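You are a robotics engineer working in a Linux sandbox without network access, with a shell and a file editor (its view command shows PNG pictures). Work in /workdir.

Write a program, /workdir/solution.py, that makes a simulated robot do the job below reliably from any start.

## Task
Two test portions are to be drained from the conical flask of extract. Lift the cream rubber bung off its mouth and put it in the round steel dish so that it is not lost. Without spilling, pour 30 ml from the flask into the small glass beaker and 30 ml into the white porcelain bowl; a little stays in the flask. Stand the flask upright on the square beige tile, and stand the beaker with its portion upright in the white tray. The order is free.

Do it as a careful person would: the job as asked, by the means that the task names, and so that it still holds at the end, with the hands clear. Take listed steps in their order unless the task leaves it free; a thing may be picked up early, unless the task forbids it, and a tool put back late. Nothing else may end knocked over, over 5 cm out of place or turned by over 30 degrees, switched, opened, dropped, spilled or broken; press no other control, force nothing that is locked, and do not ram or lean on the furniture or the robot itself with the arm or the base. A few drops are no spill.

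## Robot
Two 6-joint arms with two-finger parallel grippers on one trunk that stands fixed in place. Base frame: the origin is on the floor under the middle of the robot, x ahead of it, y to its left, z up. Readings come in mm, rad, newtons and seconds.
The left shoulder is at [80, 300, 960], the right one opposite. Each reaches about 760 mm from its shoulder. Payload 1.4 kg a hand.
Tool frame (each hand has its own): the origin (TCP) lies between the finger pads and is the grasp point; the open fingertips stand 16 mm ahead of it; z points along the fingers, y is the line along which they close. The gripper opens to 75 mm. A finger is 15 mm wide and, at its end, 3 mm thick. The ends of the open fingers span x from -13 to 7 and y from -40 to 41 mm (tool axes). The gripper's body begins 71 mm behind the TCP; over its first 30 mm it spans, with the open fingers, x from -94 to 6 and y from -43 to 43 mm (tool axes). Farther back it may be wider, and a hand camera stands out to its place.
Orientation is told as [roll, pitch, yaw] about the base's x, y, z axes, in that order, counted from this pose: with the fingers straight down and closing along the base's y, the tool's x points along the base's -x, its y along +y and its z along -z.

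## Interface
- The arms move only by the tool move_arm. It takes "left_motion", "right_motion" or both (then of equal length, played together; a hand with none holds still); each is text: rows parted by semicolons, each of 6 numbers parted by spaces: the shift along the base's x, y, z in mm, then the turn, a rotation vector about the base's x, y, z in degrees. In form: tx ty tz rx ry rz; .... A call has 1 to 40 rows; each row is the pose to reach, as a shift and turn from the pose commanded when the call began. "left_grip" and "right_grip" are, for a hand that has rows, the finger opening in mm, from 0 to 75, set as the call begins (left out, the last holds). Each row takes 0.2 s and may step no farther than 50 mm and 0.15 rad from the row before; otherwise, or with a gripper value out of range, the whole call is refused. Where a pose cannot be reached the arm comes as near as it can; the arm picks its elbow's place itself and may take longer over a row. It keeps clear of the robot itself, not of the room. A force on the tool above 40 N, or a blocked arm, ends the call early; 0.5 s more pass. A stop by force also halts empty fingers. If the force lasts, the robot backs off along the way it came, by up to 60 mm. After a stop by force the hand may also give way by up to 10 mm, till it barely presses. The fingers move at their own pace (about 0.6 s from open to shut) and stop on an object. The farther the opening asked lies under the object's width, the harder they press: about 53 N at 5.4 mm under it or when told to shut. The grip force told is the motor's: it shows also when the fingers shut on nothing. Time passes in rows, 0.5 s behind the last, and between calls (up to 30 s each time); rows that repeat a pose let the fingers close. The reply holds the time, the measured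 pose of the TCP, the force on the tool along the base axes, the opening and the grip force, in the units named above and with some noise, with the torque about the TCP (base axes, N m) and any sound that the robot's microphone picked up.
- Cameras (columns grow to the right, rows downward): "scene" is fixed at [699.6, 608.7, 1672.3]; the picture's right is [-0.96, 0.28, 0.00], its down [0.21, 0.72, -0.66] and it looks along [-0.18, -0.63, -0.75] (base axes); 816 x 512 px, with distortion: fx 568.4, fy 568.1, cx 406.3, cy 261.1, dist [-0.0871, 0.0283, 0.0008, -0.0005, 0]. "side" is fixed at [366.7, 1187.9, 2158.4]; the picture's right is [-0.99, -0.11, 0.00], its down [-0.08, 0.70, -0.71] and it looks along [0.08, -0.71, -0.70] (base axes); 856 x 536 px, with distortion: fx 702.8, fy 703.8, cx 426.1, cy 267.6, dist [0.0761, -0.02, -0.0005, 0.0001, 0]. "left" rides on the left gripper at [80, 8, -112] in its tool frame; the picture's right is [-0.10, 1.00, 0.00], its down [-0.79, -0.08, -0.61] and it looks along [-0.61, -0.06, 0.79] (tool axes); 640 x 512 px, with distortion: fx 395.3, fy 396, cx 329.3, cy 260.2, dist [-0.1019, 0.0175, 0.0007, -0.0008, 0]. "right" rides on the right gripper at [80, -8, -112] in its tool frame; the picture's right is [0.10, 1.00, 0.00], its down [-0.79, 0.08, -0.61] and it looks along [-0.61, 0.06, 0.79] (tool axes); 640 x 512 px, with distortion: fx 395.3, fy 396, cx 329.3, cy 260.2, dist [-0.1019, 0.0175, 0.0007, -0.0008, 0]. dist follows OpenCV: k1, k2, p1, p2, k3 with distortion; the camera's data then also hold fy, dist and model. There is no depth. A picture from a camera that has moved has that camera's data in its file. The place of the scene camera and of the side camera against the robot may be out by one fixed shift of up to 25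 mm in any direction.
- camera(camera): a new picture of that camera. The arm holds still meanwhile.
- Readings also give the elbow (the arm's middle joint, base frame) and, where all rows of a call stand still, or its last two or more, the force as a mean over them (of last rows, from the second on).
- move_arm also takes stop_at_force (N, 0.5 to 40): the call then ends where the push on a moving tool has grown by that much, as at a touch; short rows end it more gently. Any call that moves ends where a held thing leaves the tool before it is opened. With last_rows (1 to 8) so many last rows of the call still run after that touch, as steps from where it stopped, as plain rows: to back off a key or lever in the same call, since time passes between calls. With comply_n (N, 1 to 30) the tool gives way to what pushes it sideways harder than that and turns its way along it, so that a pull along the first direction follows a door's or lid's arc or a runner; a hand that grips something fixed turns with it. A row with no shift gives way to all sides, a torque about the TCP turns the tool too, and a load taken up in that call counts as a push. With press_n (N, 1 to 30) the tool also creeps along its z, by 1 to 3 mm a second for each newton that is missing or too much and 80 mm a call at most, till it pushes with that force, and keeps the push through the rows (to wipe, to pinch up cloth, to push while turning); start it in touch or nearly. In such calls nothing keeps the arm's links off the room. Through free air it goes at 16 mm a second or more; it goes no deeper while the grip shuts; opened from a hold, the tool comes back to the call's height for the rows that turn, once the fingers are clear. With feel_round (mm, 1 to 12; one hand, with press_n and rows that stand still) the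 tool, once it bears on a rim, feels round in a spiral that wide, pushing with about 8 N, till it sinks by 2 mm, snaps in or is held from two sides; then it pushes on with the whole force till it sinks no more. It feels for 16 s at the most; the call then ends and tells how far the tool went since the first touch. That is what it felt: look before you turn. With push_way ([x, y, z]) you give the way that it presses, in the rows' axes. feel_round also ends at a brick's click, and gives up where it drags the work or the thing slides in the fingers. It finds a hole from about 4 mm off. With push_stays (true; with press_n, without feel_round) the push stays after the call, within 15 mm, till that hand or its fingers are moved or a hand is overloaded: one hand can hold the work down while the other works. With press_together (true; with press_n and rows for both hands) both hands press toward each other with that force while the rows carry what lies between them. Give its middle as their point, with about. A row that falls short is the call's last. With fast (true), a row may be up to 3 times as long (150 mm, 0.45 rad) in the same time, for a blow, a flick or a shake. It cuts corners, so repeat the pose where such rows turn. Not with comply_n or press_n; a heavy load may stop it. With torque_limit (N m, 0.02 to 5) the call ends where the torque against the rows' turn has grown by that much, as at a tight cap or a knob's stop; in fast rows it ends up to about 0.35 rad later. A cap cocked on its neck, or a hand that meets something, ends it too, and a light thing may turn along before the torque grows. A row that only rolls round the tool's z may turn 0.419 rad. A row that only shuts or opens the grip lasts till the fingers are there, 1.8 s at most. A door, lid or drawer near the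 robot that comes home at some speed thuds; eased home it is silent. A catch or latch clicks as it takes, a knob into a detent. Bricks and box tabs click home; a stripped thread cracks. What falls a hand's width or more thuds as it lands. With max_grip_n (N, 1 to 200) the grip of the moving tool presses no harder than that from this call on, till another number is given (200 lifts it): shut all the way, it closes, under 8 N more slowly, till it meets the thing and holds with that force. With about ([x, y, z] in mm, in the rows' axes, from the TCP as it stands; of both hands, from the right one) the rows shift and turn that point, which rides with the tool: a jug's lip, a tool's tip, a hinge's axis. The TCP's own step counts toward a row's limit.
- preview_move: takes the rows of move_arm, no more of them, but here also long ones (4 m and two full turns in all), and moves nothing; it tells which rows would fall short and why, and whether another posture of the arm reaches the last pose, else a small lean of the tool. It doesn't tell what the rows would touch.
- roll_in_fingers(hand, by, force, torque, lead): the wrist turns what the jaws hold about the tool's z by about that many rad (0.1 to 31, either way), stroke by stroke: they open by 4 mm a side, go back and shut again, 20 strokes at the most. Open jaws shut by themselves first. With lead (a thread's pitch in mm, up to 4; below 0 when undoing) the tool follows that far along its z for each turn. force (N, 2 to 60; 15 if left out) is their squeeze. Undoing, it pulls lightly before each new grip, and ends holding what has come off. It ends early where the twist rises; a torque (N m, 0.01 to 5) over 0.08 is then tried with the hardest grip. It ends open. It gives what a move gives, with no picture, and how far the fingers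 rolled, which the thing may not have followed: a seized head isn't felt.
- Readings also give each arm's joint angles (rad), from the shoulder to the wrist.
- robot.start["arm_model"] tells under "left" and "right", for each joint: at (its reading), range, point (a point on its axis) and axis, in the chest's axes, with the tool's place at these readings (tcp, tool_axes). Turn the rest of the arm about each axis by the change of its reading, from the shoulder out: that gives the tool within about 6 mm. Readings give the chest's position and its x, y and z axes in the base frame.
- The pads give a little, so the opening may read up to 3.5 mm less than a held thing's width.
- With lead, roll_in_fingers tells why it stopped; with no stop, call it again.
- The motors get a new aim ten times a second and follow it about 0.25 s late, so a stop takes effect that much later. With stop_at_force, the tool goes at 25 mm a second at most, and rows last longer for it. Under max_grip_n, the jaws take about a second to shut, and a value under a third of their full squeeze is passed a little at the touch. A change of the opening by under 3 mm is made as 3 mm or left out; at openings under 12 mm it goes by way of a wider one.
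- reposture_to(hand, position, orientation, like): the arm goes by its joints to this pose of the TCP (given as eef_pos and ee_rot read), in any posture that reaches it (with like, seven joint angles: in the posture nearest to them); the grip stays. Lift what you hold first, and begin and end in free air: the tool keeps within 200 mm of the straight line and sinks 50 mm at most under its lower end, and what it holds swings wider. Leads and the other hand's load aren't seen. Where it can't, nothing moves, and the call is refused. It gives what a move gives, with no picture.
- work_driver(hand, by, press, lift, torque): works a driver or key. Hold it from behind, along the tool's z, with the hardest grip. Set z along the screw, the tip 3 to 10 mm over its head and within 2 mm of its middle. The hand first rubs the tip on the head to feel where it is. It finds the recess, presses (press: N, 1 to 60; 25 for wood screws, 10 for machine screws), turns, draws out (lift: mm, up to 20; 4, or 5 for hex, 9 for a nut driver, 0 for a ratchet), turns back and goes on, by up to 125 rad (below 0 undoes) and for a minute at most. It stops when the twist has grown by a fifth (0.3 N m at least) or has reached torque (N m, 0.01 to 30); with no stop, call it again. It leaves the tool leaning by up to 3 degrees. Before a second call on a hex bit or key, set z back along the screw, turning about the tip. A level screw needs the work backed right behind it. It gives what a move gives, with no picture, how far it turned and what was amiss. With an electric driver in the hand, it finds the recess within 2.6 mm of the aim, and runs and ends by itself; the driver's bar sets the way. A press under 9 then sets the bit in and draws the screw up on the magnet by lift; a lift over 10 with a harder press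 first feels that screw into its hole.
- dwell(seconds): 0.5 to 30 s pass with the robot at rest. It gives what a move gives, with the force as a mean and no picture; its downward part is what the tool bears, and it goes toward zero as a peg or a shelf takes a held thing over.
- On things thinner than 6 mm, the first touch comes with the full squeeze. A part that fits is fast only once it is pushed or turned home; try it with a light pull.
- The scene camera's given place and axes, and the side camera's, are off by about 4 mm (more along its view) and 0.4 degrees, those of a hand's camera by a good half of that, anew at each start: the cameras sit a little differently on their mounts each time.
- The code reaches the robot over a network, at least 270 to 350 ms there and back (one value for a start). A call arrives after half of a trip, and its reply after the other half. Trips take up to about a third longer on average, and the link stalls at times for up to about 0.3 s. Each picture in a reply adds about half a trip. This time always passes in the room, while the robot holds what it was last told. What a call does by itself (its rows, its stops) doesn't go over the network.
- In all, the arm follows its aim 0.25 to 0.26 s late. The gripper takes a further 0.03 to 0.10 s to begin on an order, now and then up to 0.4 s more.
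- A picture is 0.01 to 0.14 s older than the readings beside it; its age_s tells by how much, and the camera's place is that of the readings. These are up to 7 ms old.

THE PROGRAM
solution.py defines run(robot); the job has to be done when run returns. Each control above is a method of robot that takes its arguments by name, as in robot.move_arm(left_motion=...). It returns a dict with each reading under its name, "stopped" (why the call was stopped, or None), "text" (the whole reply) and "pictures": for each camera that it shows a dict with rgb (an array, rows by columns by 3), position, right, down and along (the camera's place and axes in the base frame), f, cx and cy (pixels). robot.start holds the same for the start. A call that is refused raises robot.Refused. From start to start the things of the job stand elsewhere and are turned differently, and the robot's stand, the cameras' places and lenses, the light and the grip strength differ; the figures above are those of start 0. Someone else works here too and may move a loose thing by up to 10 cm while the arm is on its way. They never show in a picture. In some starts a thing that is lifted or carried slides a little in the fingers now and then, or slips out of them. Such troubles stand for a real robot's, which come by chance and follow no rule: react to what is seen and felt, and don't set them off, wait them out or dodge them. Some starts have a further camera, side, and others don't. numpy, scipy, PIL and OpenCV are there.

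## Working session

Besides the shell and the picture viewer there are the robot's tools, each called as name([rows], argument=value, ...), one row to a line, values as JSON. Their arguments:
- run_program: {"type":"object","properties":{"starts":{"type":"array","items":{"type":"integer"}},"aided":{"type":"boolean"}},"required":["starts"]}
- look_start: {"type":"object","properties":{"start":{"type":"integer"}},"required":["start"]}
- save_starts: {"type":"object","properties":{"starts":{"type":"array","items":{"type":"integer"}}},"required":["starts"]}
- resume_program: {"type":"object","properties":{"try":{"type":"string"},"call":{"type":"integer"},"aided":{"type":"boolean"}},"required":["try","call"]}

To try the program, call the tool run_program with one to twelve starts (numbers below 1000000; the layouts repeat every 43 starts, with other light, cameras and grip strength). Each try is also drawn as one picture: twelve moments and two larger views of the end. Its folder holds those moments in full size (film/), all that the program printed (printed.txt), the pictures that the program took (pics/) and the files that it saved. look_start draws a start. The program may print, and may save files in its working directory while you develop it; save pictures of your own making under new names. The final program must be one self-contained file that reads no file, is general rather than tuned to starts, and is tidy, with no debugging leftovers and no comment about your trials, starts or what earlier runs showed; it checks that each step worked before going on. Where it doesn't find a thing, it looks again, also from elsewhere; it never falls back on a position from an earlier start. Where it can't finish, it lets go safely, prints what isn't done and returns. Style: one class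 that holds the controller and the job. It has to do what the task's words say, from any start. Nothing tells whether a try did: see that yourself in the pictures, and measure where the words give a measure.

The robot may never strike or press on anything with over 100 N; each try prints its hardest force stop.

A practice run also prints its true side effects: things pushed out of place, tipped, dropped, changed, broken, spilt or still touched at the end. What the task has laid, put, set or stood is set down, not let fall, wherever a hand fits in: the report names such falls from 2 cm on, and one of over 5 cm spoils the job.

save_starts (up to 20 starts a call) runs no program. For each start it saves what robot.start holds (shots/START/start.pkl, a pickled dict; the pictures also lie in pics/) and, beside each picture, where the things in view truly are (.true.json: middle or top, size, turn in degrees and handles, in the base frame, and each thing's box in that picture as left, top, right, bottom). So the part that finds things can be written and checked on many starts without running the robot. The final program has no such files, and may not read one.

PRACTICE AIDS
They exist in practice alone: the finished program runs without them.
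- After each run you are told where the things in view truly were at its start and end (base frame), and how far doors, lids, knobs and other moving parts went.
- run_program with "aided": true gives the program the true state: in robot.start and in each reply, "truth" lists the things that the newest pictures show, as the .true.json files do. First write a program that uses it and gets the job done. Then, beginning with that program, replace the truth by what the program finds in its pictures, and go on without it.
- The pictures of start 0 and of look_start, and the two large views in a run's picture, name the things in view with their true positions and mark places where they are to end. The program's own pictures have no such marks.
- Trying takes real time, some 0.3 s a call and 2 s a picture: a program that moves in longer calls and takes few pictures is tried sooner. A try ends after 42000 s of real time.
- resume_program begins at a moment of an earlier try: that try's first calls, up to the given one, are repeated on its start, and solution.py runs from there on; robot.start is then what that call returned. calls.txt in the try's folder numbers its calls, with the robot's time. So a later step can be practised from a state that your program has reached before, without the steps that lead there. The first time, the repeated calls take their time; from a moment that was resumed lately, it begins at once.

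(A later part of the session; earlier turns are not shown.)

run_program(starts=[0,3,10,20,34,42,29,37,22,29086,28217,14], aided=true)

```text
start 0: the program ran to its end; ended at 420 s after 237 calls; force stops 0; side effects: dish tipped; spilled 38 ml or g; dish was pushed out of place; dish is still touched; something was spilt; picture: runs/027_start0/film.png
truly, at the start (base frame, mm): rubber bung middle [719.0, -63.0, 939.0], turned -20.0 degrees; steel weighing dish middle [492.0, -269.0, 805.0], turned 89.0 degrees; conical flask middle [720.0, -63.0, 857.0], turned -20.0 degrees; small beaker middle [580.0, 75.0, 824.0], turned -83.0 degrees; evaporating dish middle [509.0, -52.0, 805.0], turned -70.0 degrees; cooling tile middle [693.0, -253.0, 794.0], turned -158.0 degrees; enamel tray middle [714.0, 233.0, 799.0], turned -174.0 degrees; moisture analyser power switch middle [676.0, 390.0, 833.0], turned to -0.0 degrees (shut 0.0, open 24.0); moisture analyser stop key middle [697.0, 395.0, 865.0], slid to -0.0 (shut 0.0, open 3.0); moisture analyser start key middle [720.0, 395.0, 865.0], slid to -0.0 (shut 0.0, open 3.0); weighing left drawer middle [625.0, 327.0, 576.0], slid to 0.0 (shut 0.0, open 360.0)
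truly, at the end (base frame, mm): rubber bung middle [488.0, -265.0, 805.0], turned -39.0 degrees; steel weighing dish middle [494.0, -268.0, 805.0], turned 90.0 degrees; conical flask middle [696.0, -255.0, 869.0], turned -35.0 degrees; small beaker middle [580.0, 75.0, 824.0], turned -83.0 degrees; evaporating dish middle [503.0, 223.0, 1113.0], turned -107.0 degrees; cooling tile middle [693.0, -253.0, 794.0], turned -158.0 degrees; enamel tray middle [714.0, 233.0, 799.0], turned -174.0 degrees; moisture analyser stop key middle [697.0, 395.0, 865.0], slid to -0.0 (shut 0.0, open 3.0); moisture analyser power switch middle [676.0, 390.0, 833.0], turned to -0.0 degrees (shut 0.0, open 24.0); moisture analyser start key middle [720.0, 395.0, 865.0], slid to -0.0 (shut 0.0, open 3.0)
truly, parts that move: moisture analyser power switch turns from 0 (shut) to 24 (open) degrees: -0 at the start, -0 to -0 on the way, -0 at the end; moisture analyser stop key slides from 0 (shut) to 3 (open) mm: -0 at the start, -0 to -0 on the way, -0 at the end; moisture analyser start key slides from 0 (shut) to 3 (open) mm: -0 at the start, -0 to -0 on the way, -0 at the end; weighing left drawer slides from 0 (shut) to 360 (open) mm: 0 at the start, 0 to 0 on the way, 0 at the end; weighing right drawer slides from 0 (shut) to 360 (open) mm: 0 at the start, 0 to 0 on the way, 0 at the end; moisture analyser lid turns from 0 (shut) to 85 (open) degrees: -0 at the start, -0 to -0 on the way, -0 at the end
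WTrue {'beaker': 29.7, 'bowl': 38.3}

start 3: the program ran to its end; ended at 400 s after 243 calls; force stops 0; side effects: dish tipped; spilled 31 ml or g; dish was pushed out of place; dish is still touched; something was spilt; picture: runs/027_start3/film.png
truly, at the start (base frame, mm): rubber bung middle [682.0, -27.0, 939.0], turned 79.0 degrees; steel weighing dish middle [504.0, -148.0, 805.0], turned -171.0 degrees; conical flask middle [682.0, -26.0, 857.0], turned 79.0 degrees; small beaker middle [634.0, 81.0, 824.0], turned -107.0 degrees; evaporating dish middle [493.0, 4.0, 805.0], turned 69.0 degrees; cooling tile middle [691.0, -172.0, 794.0], turned 6.0 degrees; enamel tray middle [650.0, 220.0, 799.0], turned 0.0 degrees; moisture analyser power switch middle [676.0, 390.0, 833.0], turned to -0.0 degrees (shut 0.0, open 24.0); moisture analyser stop key middle [697.0, 395.0, 865.0], slid to -0.0 (shut 0.0, open 3.0); moisture analyser start key middle [720.0, 395.0, 865.0], slid to -0.0 (shut 0.0, open 3.0); weighing left drawer middle [625.0, 327.0, 576.0], slid to 0.0 (shut 0.0, open 360.0); weighing right drawer middle [625.0, -68.0, 576.0], slid to 0.0 (shut 0.0, open 360.0)
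truly, at the end (base frame, mm): rubber bung middle [502.0, -148.0, 805.0], turned 71.0 degrees; steel weighing dish middle [506.0, -148.0, 805.0], turned -171.0 degrees; conical flask middle [693.0, -173.0, 869.0], turned 69.0 degrees; small beaker middle [634.0, 81.0, 824.0], turned -107.0 degrees; evaporating dish middle [504.0, 216.0, 1108.0], turned 78.0 degrees; cooling tile middle [691.0, -172.0, 794.0], turned 5.0 degrees; enamel tray middle [650.0, 220.0, 799.0], turned 0.0 degrees; moisture analyser stop key middle [697.0, 395.0, 865.0], slid to -0.0 (shut 0.0, open 3.0); moisture analyser power switch middle [676.0, 390.0, 833.0], turned to -0.0 degrees (shut 0.0, open 24.0); moisture analyser start key middle [720.0, 395.0, 865.0], slid to -0.0 (shut 0.0, open 3.0)
truly, parts that move: moisture analyser power switch turns from 0 (shut) to 24 (open) degrees: -0 at the start, -0 to -0 on the way, -0 at the end; moisture analyser stop key slides from 0 (shut) to 3 (open) mm: -0 at the start, -0 to -0 on the way, -0 at the end; moisture analyser start key slides from 0 (shut) to 3 (open) mm: -0 at the start, -0 to -0 on the way, -0 at the end; weighing left drawer slides from 0 (shut) to 360 (open) mm: 0 at the start, 0 to 0 on the way, 0 at the end; weighing right drawer slides from 0 (shut) to 360 (open) mm: 0 at the start, 0 to 0 on the way, 0 at the end; moisture analyser lid turns from 0 (shut) to 85 (open) degrees: -0 at the start, -0 to -0 on the way, -0 at the end
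WTrue {'beaker': 30.2, 'bowl': 32.6}

start 10: the program ran to its end; ended at 442 s after 254 calls; force stops 0; side effects: dish tipped; spilled 23 ml or g; dish was pushed out of place; dish is still touched; something was spilt; picture: runs/027_start10/film.png
truly, at the start (base frame, mm): rubber bung middle [719.0, -12.0, 939.0], turned 121.0 degrees; steel weighing dish middle [495.0, -141.0, 805.0], turned 29.0 degrees; conical flask middle [718.0, -11.0, 857.0], turned 121.0 degrees; small beaker middle [490.0, 69.0, 824.0], turned -93.0 degrees; evaporating dish middle [510.0, -30.0, 805.0], turned 0.0 degrees; cooling tile middle [672.0, -194.0, 794.0], turned 173.0 degrees; enamel tray middle [558.0, 302.0, 799.0], turned 99.0 degrees; moisture analyser power switch middle [676.0, 390.0, 833.0], turned to -0.0 degrees (shut 0.0, open 24.0); moisture analyser stop key middle [697.0, 395.0, 865.0], slid to -0.0 (shut 0.0, open 3.0); moisture analyser start key middle [720.0, 395.0, 865.0], slid to -0.0 (shut 0.0, open 3.0); weighing left drawer middle [625.0, 327.0, 576.0], slid to 0.0 (shut 0.0, open 360.0); weighing right drawer middle [625.0, -68.0, 576.0], slid to 0.0 (shut 0.0, open 360.0)
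truly, at the end (base frame, mm): rubber bung middle [484.0, -146.0, 805.0], turned 115.0 degrees; steel weighing dish middle [495.0, -142.0, 805.0], turned 29.0 degrees; conical flask middle [670.0, -197.0, 869.0], turned 106.0 degrees; small beaker middle [447.0, 174.0, 824.0], turned -63.0 degrees; evaporating dish middle [493.0, 217.0, 1109.0], turned 76.0 degrees; cooling tile middle [672.0, -194.0, 794.0], turned 173.0 degrees; enamel tray middle [558.0, 302.0, 799.0], turned 99.0 degrees; moisture analyser stop key middle [697.0, 395.0, 865.0], slid to -0.0 (shut 0.0, open 3.0); moisture analyser power switch middle [676.0, 390.0, 833.0], turned to -0.0 degrees (shut 0.0, open 24.0); moisture analyser start key middle [720.0, 395.0, 865.0], slid to -0.0 (shut 0.0, open 3.0)
truly, parts that move: moisture analyser power switch turns from 0 (shut) to 24 (open) degrees: -0 at the start, -0 to -0 on the way, -0 at the end; moisture analyser stop key slides from 0 (shut) to 3 (open) mm: -0 at the start, -0 to -0 on the way, -0 at the end; moisture analyser start key slides from 0 (shut) to 3 (open) mm: -0 at the start, -0 to -0 on the way, -0 at the end; weighing left drawer slides from 0 (shut) to 360 (open) mm: 0 at the start, 0 to 0 on the way, 0 at the end; weighing right drawer slides from 0 (shut) to 360 (open) mm: 0 at the start, 0 to 0 on the way, 0 at the end; moisture analyser lid turns from 0 (shut) to 85 (open) degrees: -0 at the start, -0 to -0 on the way, -0 at the end
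WTrue {'beaker': 29.2, 'bowl': 34.7}

start 20: the program ran to its end; ended at 398 s after 220 calls; force stops 0; side effects: dish tipped; spilled 17 ml or g; dish was pushed out of place; dish is still touched; something was spilt; picture: runs/027_start20/film.png
truly, at the start (base frame, mm): rubber bung middle [715.0, -6.0, 939.0], turned -82.0 degrees; steel weighing dish middle [506.0, -185.0, 805.0], turned -150.0 degrees; conical flask middle [715.0, -7.0, 857.0], turned -81.0 degrees; small beaker middle [601.0, 56.0, 824.0], turned -129.0 degrees; evaporating dish middle [485.0, -27.0, 805.0], turned -90.0 degrees; cooling tile middle [683.0, -168.0, 794.0], turned -152.0 degrees; enamel tray middle [596.0, 235.0, 799.0], turned -178.0 degrees; moisture analyser power switch middle [676.0, 390.0, 833.0], turned to -0.0 degrees (shut 0.0, open 24.0); moisture analyser stop key middle [697.0, 395.0, 865.0], slid to -0.0 (shut 0.0, open 3.0); moisture analyser start key middle [720.0, 395.0, 865.0], slid to -0.0 (shut 0.0, open 3.0); weighing left drawer middle [625.0, 327.0, 576.0], slid to 0.0 (shut 0.0, open 360.0); field soil clod middle [581.0, 700.0, 801.0], turned 10.0 degrees; weighing right drawer middle [625.0, -68.0, 576.0], slid to 0.0 (shut 0.0, open 360.0); moisture tin middle [580.0, 700.0, 802.0], turned -90.0 degrees
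truly, at the end (base frame, mm): rubber bung middle [505.0, -183.0, 805.0], turned -89.0 degrees; steel weighing dish middle [507.0, -183.0, 805.0], turned -149.0 degrees; conical flask middle [682.0, -172.0, 869.0], turned -94.0 degrees; small beaker middle [601.0, 56.0, 824.0], turned -129.0 degrees; evaporating dish middle [489.0, 219.0, 1120.0], turned -103.0 degrees; cooling tile middle [683.0, -168.0, 794.0], turned -152.0 degrees; enamel tray middle [596.0, 235.0, 799.0], turned -179.0 degrees; moisture analyser stop key middle [697.0, 395.0, 865.0], slid to -0.0 (shut 0.0, open 3.0); moisture analyser power switch middle [676.0, 390.0, 833.0], turned to -0.0 degrees (shut 0.0, open 24.0); moisture analyser start key middle [720.0, 395.0, 865.0], slid to -0.0 (shut 0.0, open 3.0)
truly, parts that move: moisture analyser power switch turns from 0 (shut) to 24 (open) degrees: -0 at the start, -0 to -0 on the way, -0 at the end; moisture analyser stop key slides from 0 (shut) to 3 (open) mm: -0 at the start, -0 to -0 on the way, -0 at the end; moisture analyser start key slides from 0 (shut) to 3 (open) mm: -0 at the start, -0 to -0 on the way, -0 at the end; weighing left drawer slides from 0 (shut) to 360 (open) mm: 0 at the start, 0 to 0 on the way, 0 at the end; weighing right drawer slides from 0 (shut) to 360 (open) mm: 0 at the start, 0 to 0 on the way, 0 at the end; moisture analyser lid turns from 0 (shut) to 85 (open) degrees: -0 at the start, -0 to -0 on the way, -0 at the end
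WTrue {'beaker': 28.8, 'bowl': 29.6}

start 34: the program ran to its end; ended at 386 s after 228 calls; force stops 0; side effects: dish tipped; spilled 31 ml or g; dish was pushed out of place; dish is still touched; something was spilt; picture: runs/027_start34/film.png
truly, at the start (base frame, mm): rubber bung middle [707.0, 55.0, 939.0], turned 137.0 degrees; steel weighing dish middle [486.0, -158.0, 805.0], turned 0.0 degrees; conical flask middle [706.0, 56.0, 857.0], turned 137.0 degrees; small beaker middle [514.0, 124.0, 824.0], turned 117.0 degrees; evaporating dish middle [489.0, -25.0, 805.0], turned -64.0 degrees; cooling tile middle [626.0, -184.0, 794.0], turned -177.0 degrees; enamel tray middle [556.0, 338.0, 799.0], turned -80.0 degrees; moisture analyser power switch middle [676.0, 440.0, 833.0], turned to -0.0 degrees (shut 0.0, open 24.0); moisture analyser stop key middle [697.0, 445.0, 865.0], slid to -0.0 (shut 0.0, open 3.0); moisture analyser start key middle [720.0, 445.0, 865.0], slid to -0.0 (shut 0.0, open 3.0); weighing left drawer middle [625.0, 377.0, 576.0], slid to 0.0 (shut 0.0, open 360.0)
truly, at the end (base frame, mm): rubber bung middle [475.0, -164.0, 805.0], turned 129.0 degrees; steel weighing dish middle [486.0, -160.0, 805.0], turned 0.0 degrees; conical flask middle [638.0, -129.0, 869.0], turned 125.0 degrees; small beaker middle [513.0, 127.0, 824.0], turned 112.0 degrees; evaporating dish middle [474.0, 147.0, 1109.0], turned -108.0 degrees; cooling tile middle [638.0, -134.0, 794.0], turned -175.0 degrees; enamel tray middle [556.0, 338.0, 799.0], turned -80.0 degrees; moisture analyser stop key middle [697.0, 445.0, 865.0], slid to -0.0 (shut 0.0, open 3.0); moisture analyser power switch middle [676.0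, 440.0, 833.0], turned to -0.0 degrees (shut 0.0, open 24.0); moisture analyser start key middle [720.0, 445.0, 865.0], slid to -0.0 (shut 0.0, open 3.0)
truly, parts that move: moisture analyser power switch turns from 0 (shut) to 24 (open) degrees: -0 at the start, -0 to -0 on the way, -0 at the end; moisture analyser stop key slides from 0 (shut) to 3 (open) mm: -0 at the start, -0 to -0 on the way, -0 at the end; moisture analyser start key slides from 0 (shut) to 3 (open) mm: -0 at the start, -0 to -0 on the way, -0 at the end; weighing left drawer slides from 0 (shut) to 360 (open) mm: 0 at the start, 0 to 0 on the way, 0 at the end; weighing right drawer slides from 0 (shut) to 360 (open) mm: 0 at the start, 0 to 0 on the way, 0 at the end; moisture analyser lid turns from 0 (shut) to 85 (open) degrees: -0 at the start, -0 to -0 on the way, -0 at the end
WTrue {'beaker': 29.2, 'bowl': 33.7}

start 42: the program ran to its end; ended at 362 s after 220 calls; force stops 0; side effects: flask tipped; spilled 8 ml or g; flask is still touched; something was spilt; picture: runs/027_start42/film.png
truly, at the start (base frame, mm): rubber bung middle [739.0, 56.0, 939.0], turned -17.0 degrees; steel weighing dish middle [521.0, -91.0, 805.0], turned 12.0 degrees; conical flask middle [740.0, 56.0, 857.0], turned -17.0 degrees; small beaker middle [608.0, 129.0, 824.0], turned 164.0 degrees; evaporating dish middle [484.0, 78.0, 805.0], turned 49.0 degrees; cooling tile middle [693.0, -127.0, 794.0], turned 143.0 degrees; enamel tray middle [650.0, 320.0, 799.0], turned 0.0 degrees; moisture analyser power switch middle [676.0, 490.0, 833.0], turned to -0.0 degrees (shut 0.0, open 24.0); moisture analyser stop key middle [697.0, 495.0, 865.0], slid to -0.0 (shut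 0.0, open 3.0); moisture analyser start key middle [720.0, 495.0, 865.0], slid to -0.0 (shut 0.0, open 3.0); weighing left drawer middle [625.0, 427.0, 576.0], slid to 0.0 (shut 0.0, open 360.0)
truly, at the end (base frame, mm): rubber bung middle [512.0, -83.0, 805.0], turned -48.0 degrees; steel weighing dish middle [522.0, -91.0, 805.0], turned 12.0 degrees; conical flask middle [518.0, -317.0, 1112.0], turned 6.0 degrees; small beaker middle [608.0, 129.0, 824.0], turned 164.0 degrees; evaporating dish middle [485.0, 78.0, 805.0], turned 49.0 degrees; cooling tile middle [693.0, -127.0, 794.0], turned 143.0 degrees; enamel tray middle [650.0, 320.0, 799.0], turned 0.0 degrees; lab coat on a hanger middle [811.0, -454.0, 1045.0], turned 179.0 degrees; lab coat on a hanger middle [811.0, -539.0, 1045.0], turned 178.0 degrees; moisture analyser power switch middle [676.0, 490.0, 833.0], turned to -0.0 degrees (shut 0.0, open 24.0)
truly, parts that move: moisture analyser power switch turns from 0 (shut) to 24 (open) degrees: -0 at the start, -0 to -0 on the way, -0 at the end; moisture analyser stop key slides from 0 (shut) to 3 (open) mm: -0 at the start, -0 to -0 on the way, -0 at the end; moisture analyser start key slides from 0 (shut) to 3 (open) mm: -0 at the start, -0 to -0 on the way, -0 at the end; weighing left drawer slides from 0 (shut) to 360 (open) mm: 0 at the start, 0 to 0 on the way, 0 at the end; weighing right drawer slides from 0 (shut) to 360 (open) mm: 0 at the start, 0 to 0 on the way, 0 at the end; moisture analyser lid turns from 0 (shut) to 85 (open) degrees: -0 at the start, -0 to -0 on the way, -0 at the end
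R {'beaker': 29.2, 'bowl': 38.9}

start 29: the program ran to its end; ended at 310 s after 185 calls; force stops 0; side effects: flask tipped; spilled 11 ml or g; flask is still touched; something was spilt; picture: runs/027_start29/film.png
truly, at the start (base frame, mm): rubber bung middle [712.0, -81.0, 939.0], turned -39.0 degrees; steel weighing dish middle [543.0, -272.0, 805.0], turned 12.0 degrees; conical flask middle [713.0, -82.0, 857.0], turned -39.0 degrees; small beaker middle [525.0, 63.0, 824.0], turned 70.0 degrees; evaporating dish middle [526.0, -56.0, 805.0], turned -108.0 degrees; cooling tile middle [698.0, -247.0, 794.0], turned 76.0 degrees; enamel tray middle [748.0, 173.0, 799.0], turned 135.0 degrees; moisture analyser power switch middle [676.0, 390.0, 833.0], turned to -0.0 degrees (shut 0.0, open 24.0); moisture analyser stop key middle [697.0, 395.0, 865.0], slid to -0.0 (shut 0.0, open 3.0); moisture analyser start key middle [720.0, 395.0, 865.0], slid to -0.0 (shut 0.0, open 3.0); weighing left drawer middle [625.0, 327.0, 576.0], slid to 0.0 (shut 0.0, open 360.0); weighing right drawer middle [625.0, -68.0, 576.0], slid to 0.0 (shut 0.0, open 360.0)
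truly, at the end (base frame, mm): rubber bung middle [533.0, -273.0, 805.0], turned -54.0 degrees; steel weighing dish middle [545.0, -272.0, 805.0], turned 12.0 degrees; conical flask middle [517.0, -323.0, 1098.0], turned 3.0 degrees; small beaker middle [525.0, 63.0, 824.0], turned 70.0 degrees; evaporating dish middle [526.0, -56.0, 805.0], turned -108.0 degrees; cooling tile middle [698.0, -247.0, 794.0], turned 76.0 degrees; enamel tray middle [748.0, 173.0, 799.0], turned 135.0 degrees; lab coat on a hanger middle [811.0, -554.0, 1045.0], turned 179.0 degrees; moisture analyser power switch middle [676.0, 390.0, 833.0], turned to -0.0 degrees (shut 0.0, open 24.0); moisture analyser stop key middle [697.0, 395.0, 865.0], slid to -0.0 (shut 0.0, open 3.0); moisture analyser start key middle [720.0, 395.0, 865.0], slid to -0.0 (shut 0.0, open 3.0)
truly, parts that move: moisture analyser power switch turns from 0 (shut) to 24 (open) degrees: -0 at the start, -0 to -0 on the way, -0 at the end; moisture analyser stop key slides from 0 (shut) to 3 (open) mm: -0 at the start, -0 to -0 on the way, -0 at the end; moisture analyser start key slides from 0 (shut) to 3 (open) mm: -0 at the start, -0 to -0 on the way, -0 at the end; weighing left drawer slides from 0 (shut) to 360 (open) mm: 0 at the start, 0 to 0 on the way, 0 at the end; weighing right drawer slides from 0 (shut) to 360 (open) mm: 0 at the start, 0 to 0 on the way, 0 at the end; moisture analyser lid turns from 0 (shut) to 85 (open) degrees: -0 at the start, -0 to -0 on the way, -0 at the end
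R {'beaker': 30.6, 'bowl': 32.8}

start 37: the program ran to its end; ended at 307 s after 184 calls; force stops 0; side effects: flask tipped; flask is still touched; picture: runs/027_start37/film.png
truly, at the start (base frame, mm): rubber bung middle [651.0, -52.0, 939.0], turned 4.0 degrees; steel weighing dish middle [482.0, -278.0, 805.0], turned -9.0 degrees; conical flask middle [652.0, -52.0, 857.0], turned 4.0 degrees; small beaker middle [509.0, -32.0, 824.0], turned -2.0 degrees; evaporating dish middle [486.0, -141.0, 805.0], turned -50.0 degrees; cooling tile middle [707.0, -243.0, 794.0], turned -52.0 degrees; enamel tray middle [728.0, 136.0, 799.0], turned 90.0 degrees; moisture analyser power switch middle [676.0, 340.0, 833.0], turned to -0.0 degrees (shut 0.0, open 24.0); moisture analyser stop key middle [697.0, 345.0, 865.0], slid to -0.0 (shut 0.0, open 3.0); moisture analyser start key middle [720.0, 345.0, 865.0], slid to -0.0 (shut 0.0, open 3.0); weighing left drawer middle [625.0, 277.0, 576.0], slid to 0.0 (shut 0.0, open 360.0); field soil clod middle [581.0, 650.0, 801.0], turned 10.0 degrees; moisture tin middle [580.0, 650.0, 802.0], turned -90.0 degrees; weighing right drawer middle [625.0, -118.0, 576.0], slid to 0.0 (shut 0.0, open 360.0)
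truly, at the end (base frame, mm): rubber bung middle [480.0, -279.0, 805.0], turned -18.0 degrees; steel weighing dish middle [484.0, -278.0, 805.0], turned -8.0 degrees; conical flask middle [519.0, -338.0, 1105.0], turned -30.0 degrees; small beaker middle [509.0, -32.0, 824.0], turned -2.0 degrees; evaporating dish middle [486.0, -141.0, 805.0], turned -50.0 degrees; cooling tile middle [707.0, -243.0, 794.0], turned -52.0 degrees; enamel tray middle [728.0, 136.0, 799.0], turned 90.0 degrees; moisture analyser power switch middle [676.0, 340.0, 833.0], turned to -0.0 degrees (shut 0.0, open 24.0); moisture analyser stop key middle [697.0, 345.0, 865.0], slid to -0.0 (shut 0.0, open 3.0); lab coat on a hanger middle [811.0, -604.0, 1045.0], turned 179.0 degrees; moisture analyser start key middle [720.0, 345.0, 865.0], slid to -0.0 (shut 0.0, open 3.0)
truly, parts that move: moisture analyser power switch turns from 0 (shut) to 24 (open) degrees: -0 at the start, -0 to -0 on the way, -0 at the end; moisture analyser stop key slides from 0 (shut) to 3 (open) mm: -0 at the start, -0 to -0 on the way, -0 at the end; moisture analyser start key slides from 0 (shut) to 3 (open) mm: -0 at the start, -0 to -0 on the way, -0 at the end; weighing left drawer slides from 0 (shut) to 360 (open) mm: 0 at the start, 0 to 0 on the way, 0 at the end; weighing right drawer slides from 0 (shut) to 360 (open) mm: 0 at the start, 0 to 0 on the way, 0 at the end
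R {'beaker': 29.7, 'bowl': 35.7}

start 22: the program ran to its end; ended at 299 s after 181 calls; force stops 0; side effects: flask tipped; spilled 12 ml or g; flask is still touched; something was spilt; picture: runs/027_start22/film.png
truly, at the start (base frame, mm): rubber bung middle [664.0, 34.0, 939.0], turned -133.0 degrees; steel weighing dish middle [498.0, -250.0, 805.0], turned -92.0 degrees; conical flask middle [663.0, 33.0, 857.0], turned -132.0 degrees; small beaker middle [491.0, 66.0, 824.0], turned -44.0 degrees; evaporating dish middle [500.0, -35.0, 805.0], turned -1.0 degrees; cooling tile middle [674.0, -207.0, 794.0], turned -158.0 degrees; enamel tray middle [599.0, 219.0, 799.0], turned -2.0 degrees; moisture analyser power switch middle [676.0, 390.0, 833.0], turned to -0.0 degrees (shut 0.0, open 24.0); moisture analyser stop key middle [697.0, 395.0, 865.0], slid to -0.0 (shut 0.0, open 3.0); moisture analyser start key middle [720.0, 395.0, 865.0], slid to -0.0 (shut 0.0, open 3.0); weighing left drawer middle [625.0, 327.0, 576.0], slid to 0.0 (shut 0.0, open 360.0); weighing right drawer middle [625.0, -68.0, 576.0], slid to 0.0 (shut 0.0, open 360.0); field soil clod middle [581.0, 700.0, 801.0], turned 10.0 degrees; moisture tin middle [580.0, 700.0, 802.0], turned -90.0 degrees
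truly, at the end (base frame, mm): rubber bung middle [494.0, -252.0, 805.0], turned -152.0 degrees; steel weighing dish middle [497.0, -251.0, 805.0], turned -91.0 degrees; conical flask middle [517.0, -330.0, 1101.0], turned 137.0 degrees; small beaker middle [491.0, 66.0, 824.0], turned -44.0 degrees; evaporating dish middle [500.0, -35.0, 805.0], turned -2.0 degrees; cooling tile middle [674.0, -207.0, 794.0], turned -158.0 degrees; enamel tray middle [599.0, 219.0, 799.0], turned -2.0 degrees; lab coat on a hanger middle [811.0, -554.0, 1045.0], turned 179.0 degrees; moisture analyser power switch middle [676.0, 390.0, 833.0], turned to -0.0 degrees (shut 0.0, open 24.0); moisture analyser stop key middle [697.0, 395.0, 865.0], slid to -0.0 (shut 0.0, open 3.0); moisture analyser start key middle [720.0, 395.0, 865.0], slid to -0.0 (shut 0.0, open 3.0)
truly, parts that move: moisture analyser power switch turns from 0 (shut) to 24 (open) degrees: -0 at the start, -0 to -0 on the way, -0 at the end; moisture analyser stop key slides from 0 (shut) to 3 (open) mm: -0 at the start, -0 to -0 on the way, -0 at the end; moisture analyser start key slides from 0 (shut) to 3 (open) mm: -0 at the start, -0 to -0 on the way, -0 at the end; weighing left drawer slides from 0 (shut) to 360 (open) mm: 0 at the start, 0 to 0 on the way, 0 at the end; weighing right drawer slides from 0 (shut) to 360 (open) mm: 0 at the start, 0 to 0 on the way, 0 at the end; moisture analyser lid turns from 0 (shut) to 85 (open) degrees: -0 at the start, -0 to -0 on the way, -0 at the end
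R {'beaker': 29.7, 'bowl': 31.2}

start 29086: the program ran to its end; ended at 383 s after 231 calls; force stops 0; side effects: beaker filtrate tipped; spilled 35 ml or g; beaker filtrate is still touched; something was spilt; picture: runs/027_start29086/film.png
truly, at the start (base frame, mm): rubber bung middle [676.0, 32.0, 939.0], turned -30.0 degrees; steel weighing dish middle [503.0, -188.0, 805.0], turned -99.0 degrees; conical flask middle [677.0, 31.0, 857.0], turned -30.0 degrees; small beaker middle [555.0, 165.0, 824.0], turned -180.0 degrees; evaporating dish middle [531.0, 29.0, 805.0], turned -20.0 degrees; cooling tile middle [711.0, -129.0, 794.0], turned -79.0 degrees; enamel tray middle [728.0, 240.0, 799.0], turned -87.0 degrees; moisture analyser power switch middle [676.0, 440.0, 833.0], turned to -0.0 degrees (shut 0.0, open 24.0); moisture analyser stop key middle [697.0, 445.0, 865.0], slid to -0.0 (shut 0.0, open 3.0); moisture analyser start key middle [720.0, 445.0, 865.0], slid to -0.0 (shut 0.0, open 3.0); weighing left drawer middle [625.0, 377.0, 576.0], slid to 0.0 (shut 0.0, open 360.0)
truly, at the end (base frame, mm): rubber bung middle [495.0, -191.0, 805.0], turned -43.0 degrees; steel weighing dish middle [503.0, -189.0, 805.0], turned -100.0 degrees; conical flask middle [713.0, -130.0, 869.0], turned -44.0 degrees; small beaker middle [447.0, 153.0, 1028.0], turned -160.0 degrees; evaporating dish middle [531.0, 29.0, 805.0], turned -20.0 degrees; cooling tile middle [711.0, -129.0, 794.0], turned -79.0 degrees; enamel tray middle [728.0, 240.0, 799.0], turned -87.0 degrees; moisture analyser power switch middle [676.0, 440.0, 833.0], turned to -0.0 degrees (shut 0.0, open 24.0); moisture analyser stop key middle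 [697.0, 445.0, 865.0], slid to -0.0 (shut 0.0, open 3.0); moisture analyser start key middle [720.0, 445.0, 865.0], slid to -0.0 (shut 0.0, open 3.0)
truly, parts that move: moisture analyser power switch turns from 0 (shut) to 24 (open) degrees: -0 at the start, -0 to -0 on the way, -0 at the end; moisture analyser stop key slides from 0 (shut) to 3 (open) mm: -0 at the start, -0 to -0 on the way, -0 at the end; moisture analyser start key slides from 0 (shut) to 3 (open) mm: -0 at the start, -0 to -0 on the way, -0 at the end; weighing left drawer slides from 0 (shut) to 360 (open) mm: 0 at the start, 0 to 0 on the way, 0 at the end; weighing right drawer slides from 0 (shut) to 360 (open) mm: 0 at the start, 0 to 0 on the way, 0 at the end; moisture analyser lid turns from 0 (shut) to 85 (open) degrees: -0 at the start, -0 to -0 on the way, -0 at the end
B {'beaker': 30.2, 'bowl': 31.0}

start 28217: the program ran to its end; ended at 381 s after 235 calls; force stops 0; side effects: beaker filtrate tipped; spilled 34 ml or g; beaker filtrate is still touched; something was spilt; picture: runs/027_start28217/film.png
truly, at the start (base frame, mm): rubber bung middle [698.0, 53.0, 939.0], turned -168.0 degrees; steel weighing dish middle [481.0, -177.0, 805.0], turned 0.0 degrees; conical flask middle [697.0, 53.0, 857.0], turned -168.0 degrees; small beaker middle [500.0, 82.0, 824.0], turned 159.0 degrees; evaporating dish middle [483.0, -51.0, 805.0], turned 142.0 degrees; cooling tile middle [655.0, -112.0, 794.0], turned -76.0 degrees; enamel tray middle [637.0, 225.0, 799.0], turned 180.0 degrees; moisture analyser power switch middle [676.0, 390.0, 833.0], turned to -0.0 degrees (shut 0.0, open 24.0); moisture analyser stop key middle [697.0, 395.0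, 865.0], slid to -0.0 (shut 0.0, open 3.0); moisture analyser start key middle [720.0, 395.0, 865.0], slid to -0.0 (shut 0.0, open 3.0); weighing left drawer middle [625.0, 327.0, 576.0], slid to 0.0 (shut 0.0, open 360.0); field soil clod middle [581.0, 700.0, 801.0], turned 10.0 degrees; moisture tin middle [580.0, 700.0, 802.0], turned -90.0 degrees; weighing right drawer middle [625.0, -68.0, 576.0], slid to 0.0 (shut 0.0, open 360.0)
truly, at the end (base frame, mm): rubber bung middle [470.0, -181.0, 805.0], turned 177.0 degrees; steel weighing dish middle [481.0, -177.0, 805.0], turned 0.0 degrees; conical flask middle [656.0, -113.0, 869.0], turned -179.0 degrees; small beaker middle [437.0, 153.0, 1028.0], turned -157.0 degrees; evaporating dish middle [483.0, -51.0, 805.0], turned 142.0 degrees; cooling tile middle [655.0, -112.0, 794.0], turned -76.0 degrees; enamel tray middle [637.0, 225.0, 799.0], turned 180.0 degrees; moisture analyser power switch middle [676.0, 390.0, 833.0], turned to -0.0 degrees (shut 0.0, open 24.0); moisture analyser stop key middle [697.0, 395.0, 865.0], slid to -0.0 (shut 0.0, open 3.0); moisture analyser start key middle [720.0, 395.0, 865.0], slid to -0.0 (shut 0.0, open 3.0)
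truly, parts that move: moisture analyser power switch turns from 0 (shut) to 24 (open) degrees: -0 at the start, -0 to -0 on the way, -0 at the end; moisture analyser stop key slides from 0 (shut) to 3 (open) mm: -0 at the start, -0 to -0 on the way, -0 at the end; moisture analyser start key slides from 0 (shut) to 3 (open) mm: -0 at the start, -0 to -0 on the way, -0 at the end; weighing left drawer slides from 0 (shut) to 360 (open) mm: 0 at the start, 0 to 0 on the way, 0 at the end; weighing right drawer slides from 0 (shut) to 360 (open) mm: 0 at the start, 0 to 0 on the way, 0 at the end; moisture analyser lid turns from 0 (shut) to 85 (open) degrees: -0 at the start, -0 to -0 on the way, -0 at the end
B {'beaker': 29.2, 'bowl': 32.9}

start 14: the program ran to its end; ended at 479 s after 305 calls; force stops 0; side effects: beaker filtrate tipped; spilled 29 ml or g; beaker filtrate is still touched; something was spilt; picture: runs/027_start14/film.png
truly, at the start (base frame, mm): rubber bung middle [690.0, 24.0, 939.0], turned -64.0 degrees; steel weighing dish middle [566.0, -187.0, 805.0], turned -18.0 degrees; conical flask middle [691.0, 23.0, 857.0], turned -64.0 degrees; small beaker middle [558.0, 113.0, 824.0], turned -129.0 degrees; evaporating dish middle [552.0, 2.0, 805.0], turned -114.0 degrees; cooling tile middle [755.0, -153.0, 794.0], turned 133.0 degrees; enamel tray middle [700.0, 270.0, 799.0], turned 0.0 degrees; moisture analyser power switch middle [726.0, 440.0, 833.0], turned to -0.0 degrees (shut 0.0, open 24.0); moisture analyser stop key middle [747.0, 445.0, 865.0], slid to -0.0 (shut 0.0, open 3.0); moisture analyser start key middle [770.0, 445.0, 865.0], slid to -0.0 (shut 0.0, open 3.0); weighing left drawer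 middle [675.0, 377.0, 576.0], slid to 0.0 (shut 0.0, open 360.0)
truly, at the end (base frame, mm): rubber bung middle [558.0, -190.0, 805.0], turned -77.0 degrees; steel weighing dish middle [566.0, -187.0, 805.0], turned -18.0 degrees; conical flask middle [746.0, -147.0, 869.0], turned -80.0 degrees; small beaker middle [435.0, 158.0, 1021.0], turned 93.0 degrees; evaporating dish middle [548.0, -2.0, 805.0], turned -120.0 degrees; cooling tile middle [755.0, -153.0, 794.0], turned 133.0 degrees; enamel tray middle [700.0, 270.0, 799.0], turned 0.0 degrees; moisture analyser power switch middle [726.0, 440.0, 833.0], turned to -0.0 degrees (shut 0.0, open 24.0); moisture analyser stop key middle [747.0, 445.0, 865.0], slid to -0.0 (shut 0.0, open 3.0)
truly, parts that move: moisture analyser power switch turns from 0 (shut) to 24 (open) degrees: -0 at the start, -0 to -0 on the way, -0 at the end; moisture analyser stop key slides from 0 (shut) to 3 (open) mm: -0 at the start, -0 to -0 on the way, -0 at the end; moisture analyser start key slides from 0 (shut) to 3 (open) mm: -0 at the start, -0 to -0 on the way, -0 at the end; weighing left drawer slides from 0 (shut) to 360 (open) mm: 0 at the start, 0 to 0 on the way, 0 at the end; weighing right drawer slides from 0 (shut) to 360 (open) mm: 0 at the start, 0 to 0 on the way, 0 at the end
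the flask slipped out of the fingers; taking it anew
the flask slipped out of the fingers; taking it anew
B {'beaker': 29.7, 'bowl': 33.3}
```

```bash
cd /workdir; ls; ls runs | tail -30; cat src/p5_pour.py
```

```text
pics
runs
shots
solution.py
src
start0
tools
view
020_start98
020_start99
021_start17827
021_start25651
021_start28217
021_start29086
021_start37760
021_start40
021_start41
021_start42
021_start43503
021_start45618
021_start69404
021_start80133
023_start29086
024_start69404
025_start42
026_start42
027_start0
027_start10
027_start14
027_start20
027_start22
027_start28217
027_start29
027_start29086
027_start3
027_start34
027_start37
027_start42

    # ------------------------------------------------------------ pouring

    def pour_pose(self, plan, tilt, grip=None):
        """The tool's pose for a tilt of the flask, with the lip as low over the vessel as the hand allows."""
        grip = self.in_hand("flask") if grip is None else grip
        radius, rim = BULK[plan.vessel][0]
        axes = rotation(UP * plan.heading) @ rotation([0, tilt, 0]) @ rotation(-UP * plan.side)
        lip = UP * (rim + max(0, 205 * np.cos(tilt) - 6)) - SETBACK[plan.vessel] * rotation(UP * plan.heading)[:, 0]
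        flask = pose(lip - axes @ [LIP_RADIUS * np.cos(plan.side), LIP_RADIUS * np.sin(plan.side), FLASK_HEIGHT], axes)
        tool = flask @ np.linalg.inv(grip)
        x, y, z, size = np.vstack([moved_balls(tool, hand_balls(held_width("flask", grip))),
                                   moved_balls(flask, thing_balls("flask"))]).T
        floor = np.clip(rim - 2 * (np.hypot(x, y) - size - radius - 2), 5, rim) + RIM_GAP
        return shifted(tool, self.spot(plan.vessel) + UP * (max((floor + size - z).max(), 0) + plan.rise))

    def pour_poses(self, plan, grip=None):
        """Poses along the whole of a pour."""
        return [self.pour_pose(plan, tilt, grip) for tilt in (*WAY_TILTS, LAST_TILT[plan.vessel])]

    def fall(self, plan, grip):
        """How high the lip is over the vessel's rim while the extract runs."""
        mouth = apply(self.pour_pose(plan, LAST_TILT[plan.vessel] - 5 * DEG, grip) @ grip, UP * FLASK_HEIGHT)
        return mouth[2] - LIP_RADIUS - self.spot(plan.vessel)[2] - BULK[plan.vessel][0][1]

    def pour_plans(self, vessel, grip, margin=6, highest=40):
        """The ways to tip the flask over a vessel that the right arm can follow to the end, the best first."""
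        ahead = self.heading("right", self.spot(vessel))
        kinds = [SimpleNamespace(vessel=vessel, heading=0, side=side * DEG, rise=rise)
                 for side in POUR_SIDES for rise in (0, 5, 11, 18)]
        for kind in kinds:
            kind.fall = self.fall(kind, grip)
            kind.flaw = 0.025 * kind.fall + 0.15 * (kind.side < 0)
        for kind in sorted(kinds, key=lambda kind: kind.flaw):
            for turn in (0, 12, -12, 25, -25, 40, -40, 55, -55) if kind.fall <= highest else ():
                plan = SimpleNamespace(**{**vars(kind), "heading": ahead + kind.side + turn * DEG})
                if self.clear_path("right", self.pour_poses(plan, grip), margin, [vessel], ("flask", grip), POUR_SLACK):
                    yield plan

    def lookouts(self, plan, grip):
        """Poses from which the left hand's camera can read the level during a pour, as (flaw, pose), best first."""
        goals = self.pour_poses(plan, grip)
        path = self.solve_all("right", goals, self.seed("right", goals[0][:3, 3]))
        busy, blocking = (self.swept("right", part, ("flask", grip)) for part in (path, path[-2:]))
        target = self.spot(plan.vessel) + UP * 17
        if plan.vessel == "bowl":
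            blocking = np.vstack([blocking, moved_balls(self.where("beaker"), thing_balls("beaker"))])
        wall = ring(24 if plan.vessel == "beaker" else 33, 0, 0, 36)
        choices = []
        for distance in (260, 300, 350, 420):
            for rank, elevation in enumerate(WATCH_ANGLES[plan.vessel]):
                for turn in range(-75, 46, 15):
                    goal = self.vantage("left", target, distance, elevation * DEG, turn * DEG)
                    eye = (goal @ self.arms["left"].mount)[:3, 3]
                    side = facing(wall, eye - target)
                    read = wall[side > 0.7 if plan.vessel == "beaker" else side < 0.2, :3] + target
                    choices.append((distance / 1000 + 0.05 * rank - in_sight(eye, read, blocking).mean() + 0.74, goal))
        for flaw, goal in sorted(choices, key=lambda choice: choice[0]):
            angles = self.solve("left", goal, self.seed("left", goal[:3, 3]), SLACK) if flaw < 0.7 else None
            if angles is not None and self.room("left", [angles], ["arm", "flask"]) > 25:
                balls = self.swept("left", [angles])
                if apart(balls, busy) > ARM_GAP + 8 and not ((balls[:, 0] > 610) & (balls[:, 1] > 260)).any():
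                    yield flaw, goal

    def plan_pour(self, vessel, grip):
        """Ways to pour into a vessel with a good view of its level, the best first."""
        ranked = []
        for plan in islice(self.pour_plans(vessel, grip), 16):
            if len(ranked) > 2 and min(flaw for flaw, _ in ranked) < plan.flaw + 0.15:
                break
            ranked += [(flaw + plan.flaw, plan) for flaw, _ in islice(self.lookouts(plan, grip), 1)]
        return [plan for _, plan in sorted(ranked, key=lambda entry: entry[0])]

    def take_position(self, vessel, tried):
        """Hold the flask upright over a vessel, with the left hand's camera on it; gives the plan, or None."""
        for _ in range(5):
            self.withdraw("left")
            grip = self.in_hand("flask")
            plans = self.plan_pour(vessel, grip)
            if not plans:
                return None
            plan = plans[tried % len(plans)]
            lookouts = [goal for _, goal in islice(self.lookouts(plan, grip), 8)]
            arrived = self.travel("right", self.pour_pose(plan, 0))
            stayed = self.stays(vessel, *HANDS)
            self.check_hold("right")
            if arrived and stayed:
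                arrived = any(self.travel("left", goal) for goal in lookouts)
                stayed = self.stays(vessel, *HANDS)
            if not stayed:
                self.look_again(vessel)
                continue
            plan.path = self.solve_all("right", self.pour_poses(plan))
            if arrived and plan.path is not None:
                return plan
            tried += 1
        return None

    def tilt(self):
        return np.arccos(np.clip(self.where("flask")[2, 2], -1, 1))

    def tip(self, plan, tilt, speed):
        """Tip the flask about its lip."""
        tilts = np.linspace(self.tilt(), tilt, int(abs(tilt - self.tilt()) / (4 * DEG)) + 2)[1:]
        path = self.solve_all("right", [self.pour_pose(plan, value) for value in tilts])
        return path is not None and self.run_path("right", path, speed)

    def tip_on(self, plan, tilt, step):
        """Tip the flask a little further. The motors' aims move on as they are, so no joint turns back."""
        path = self.solve_all("right", [self.pour_pose(plan, tilt), self.pour_pose(plan, tilt + step)])
        aim = self.arms["right"].aim
        return path is not None and self.send("right", [aim + share * (path[1] - path[0]) for share in (0.3, 0.7, 1)])

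    def tip_back(self, plan):
        """Cut off the stream and right the flask, if need be along the joint path that was planned."""
        self.tip(plan, max(self.tilt() - 25 * DEG, 0), 18)
        if not self.tip(plan, 0, 22):
            self.run_path("right", [angles for angles, tilt in zip(plan.path, WAY_TILTS) if tilt <= self.tilt()][::-1])

    def gauge(self, vessel):
        """What a vessel holds (ml), as the left hand's camera reads it."""
        view = self.take_view("left")
        frame = self.relative(view, vessel)
        frame = fitted(view, contour(vessel, np.linalg.inv(frame)[:3, 3], filled=True), frame)
        return volume(vessel, beaker_level(view, frame) if vessel == "beaker" else bowl_level(view, frame))

    def measure(self, vessel):
        """What a vessel holds once the stream has run out and the waves have died down."""
        self.reply = self.robot.dwell(seconds=3)
        return np.median([self.gauge(vessel) for _ in range(3)])

    def lean(self, plan):
        """Tip the flask to where it is about to run; whether it and the vessel are then where they should be."""
        for short, speed, least in ((28, 18, GONE), (12, 10, -1)):
            arrived = self.tip(plan, self.brink - short * DEG, speed)
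            stayed = self.stays(plan.vessel, *HANDS, least=least)
            self.check_hold("right")
            if not (arrived and stayed):
                return False
        return True

    def dose(self, plan):
        """Tip on until the vessel holds a portion, in steps that shrink with what is missing."""
        vessel = plan.vessel
        tilt = min(self.brink + 0.4 * (PORTION - self.portions[vessel]) / YIELD - DEG, MOST_TILT[vessel])
        tipped = self.tip(plan, tilt, 10)
        for _ in range(20):
            self.brink = self.tilt()
            self.portions[vessel] = self.measure(vessel) + UNSEEN[vessel]
            missing = PORTION - self.portions[vessel]
            step = min(np.clip(0.7 * missing, 1.5, 9) / YIELD, MOST_TILT[vessel] - tilt)
            if missing < 0.8 or not tipped or step < 0.1 * DEG or not self.tip_on(plan, tilt, step):
                return
            tilt += step

    def pour(self, vessel):
        """Pour a portion into a vessel, check it at rest and top it up; whether there is no more to be done."""
        arm, plan = self.arms["right"], None
        for tried in range(4):
            plan = plan or self.take_position(vessel, tried)
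            if plan is None:
                break
            before = self.portions[vessel]
            self.brink = np.clip(self.brink, FIRST_TILT, FIRST_TILT + DEG + sum(self.portions.values()) / YIELD)
            try:
                ready = self.lean(plan)
                if ready:
                    self.dose(plan)
            finally:
                if arm.held:
                    arm.weight -= 0.01 * (self.portions[vessel] - before)
                    self.tip_back(plan)
            if not ready:
                plan = None
                continue
            amount = self.portions[vessel] = self.measure(vessel)
            if amount < PORTION - 3:
                self.look("right")
                self.check_hold("right")
            run_dry = amount < before + 1 and self.brink > MOST_TILT[vessel] - 2 * DEG
            if amount >= PORTION - 3 or run_dry:
                self.due.remove(vessel)
                break
        self.withdraw("left")
        return vessel not in self.due

    def drain(self):
        """Pour what is due from the held flask, then stand it on the tile."""
        return all(self.pour(vessel) for vessel in list(self.due)) and self.stand("right", "tile")
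```

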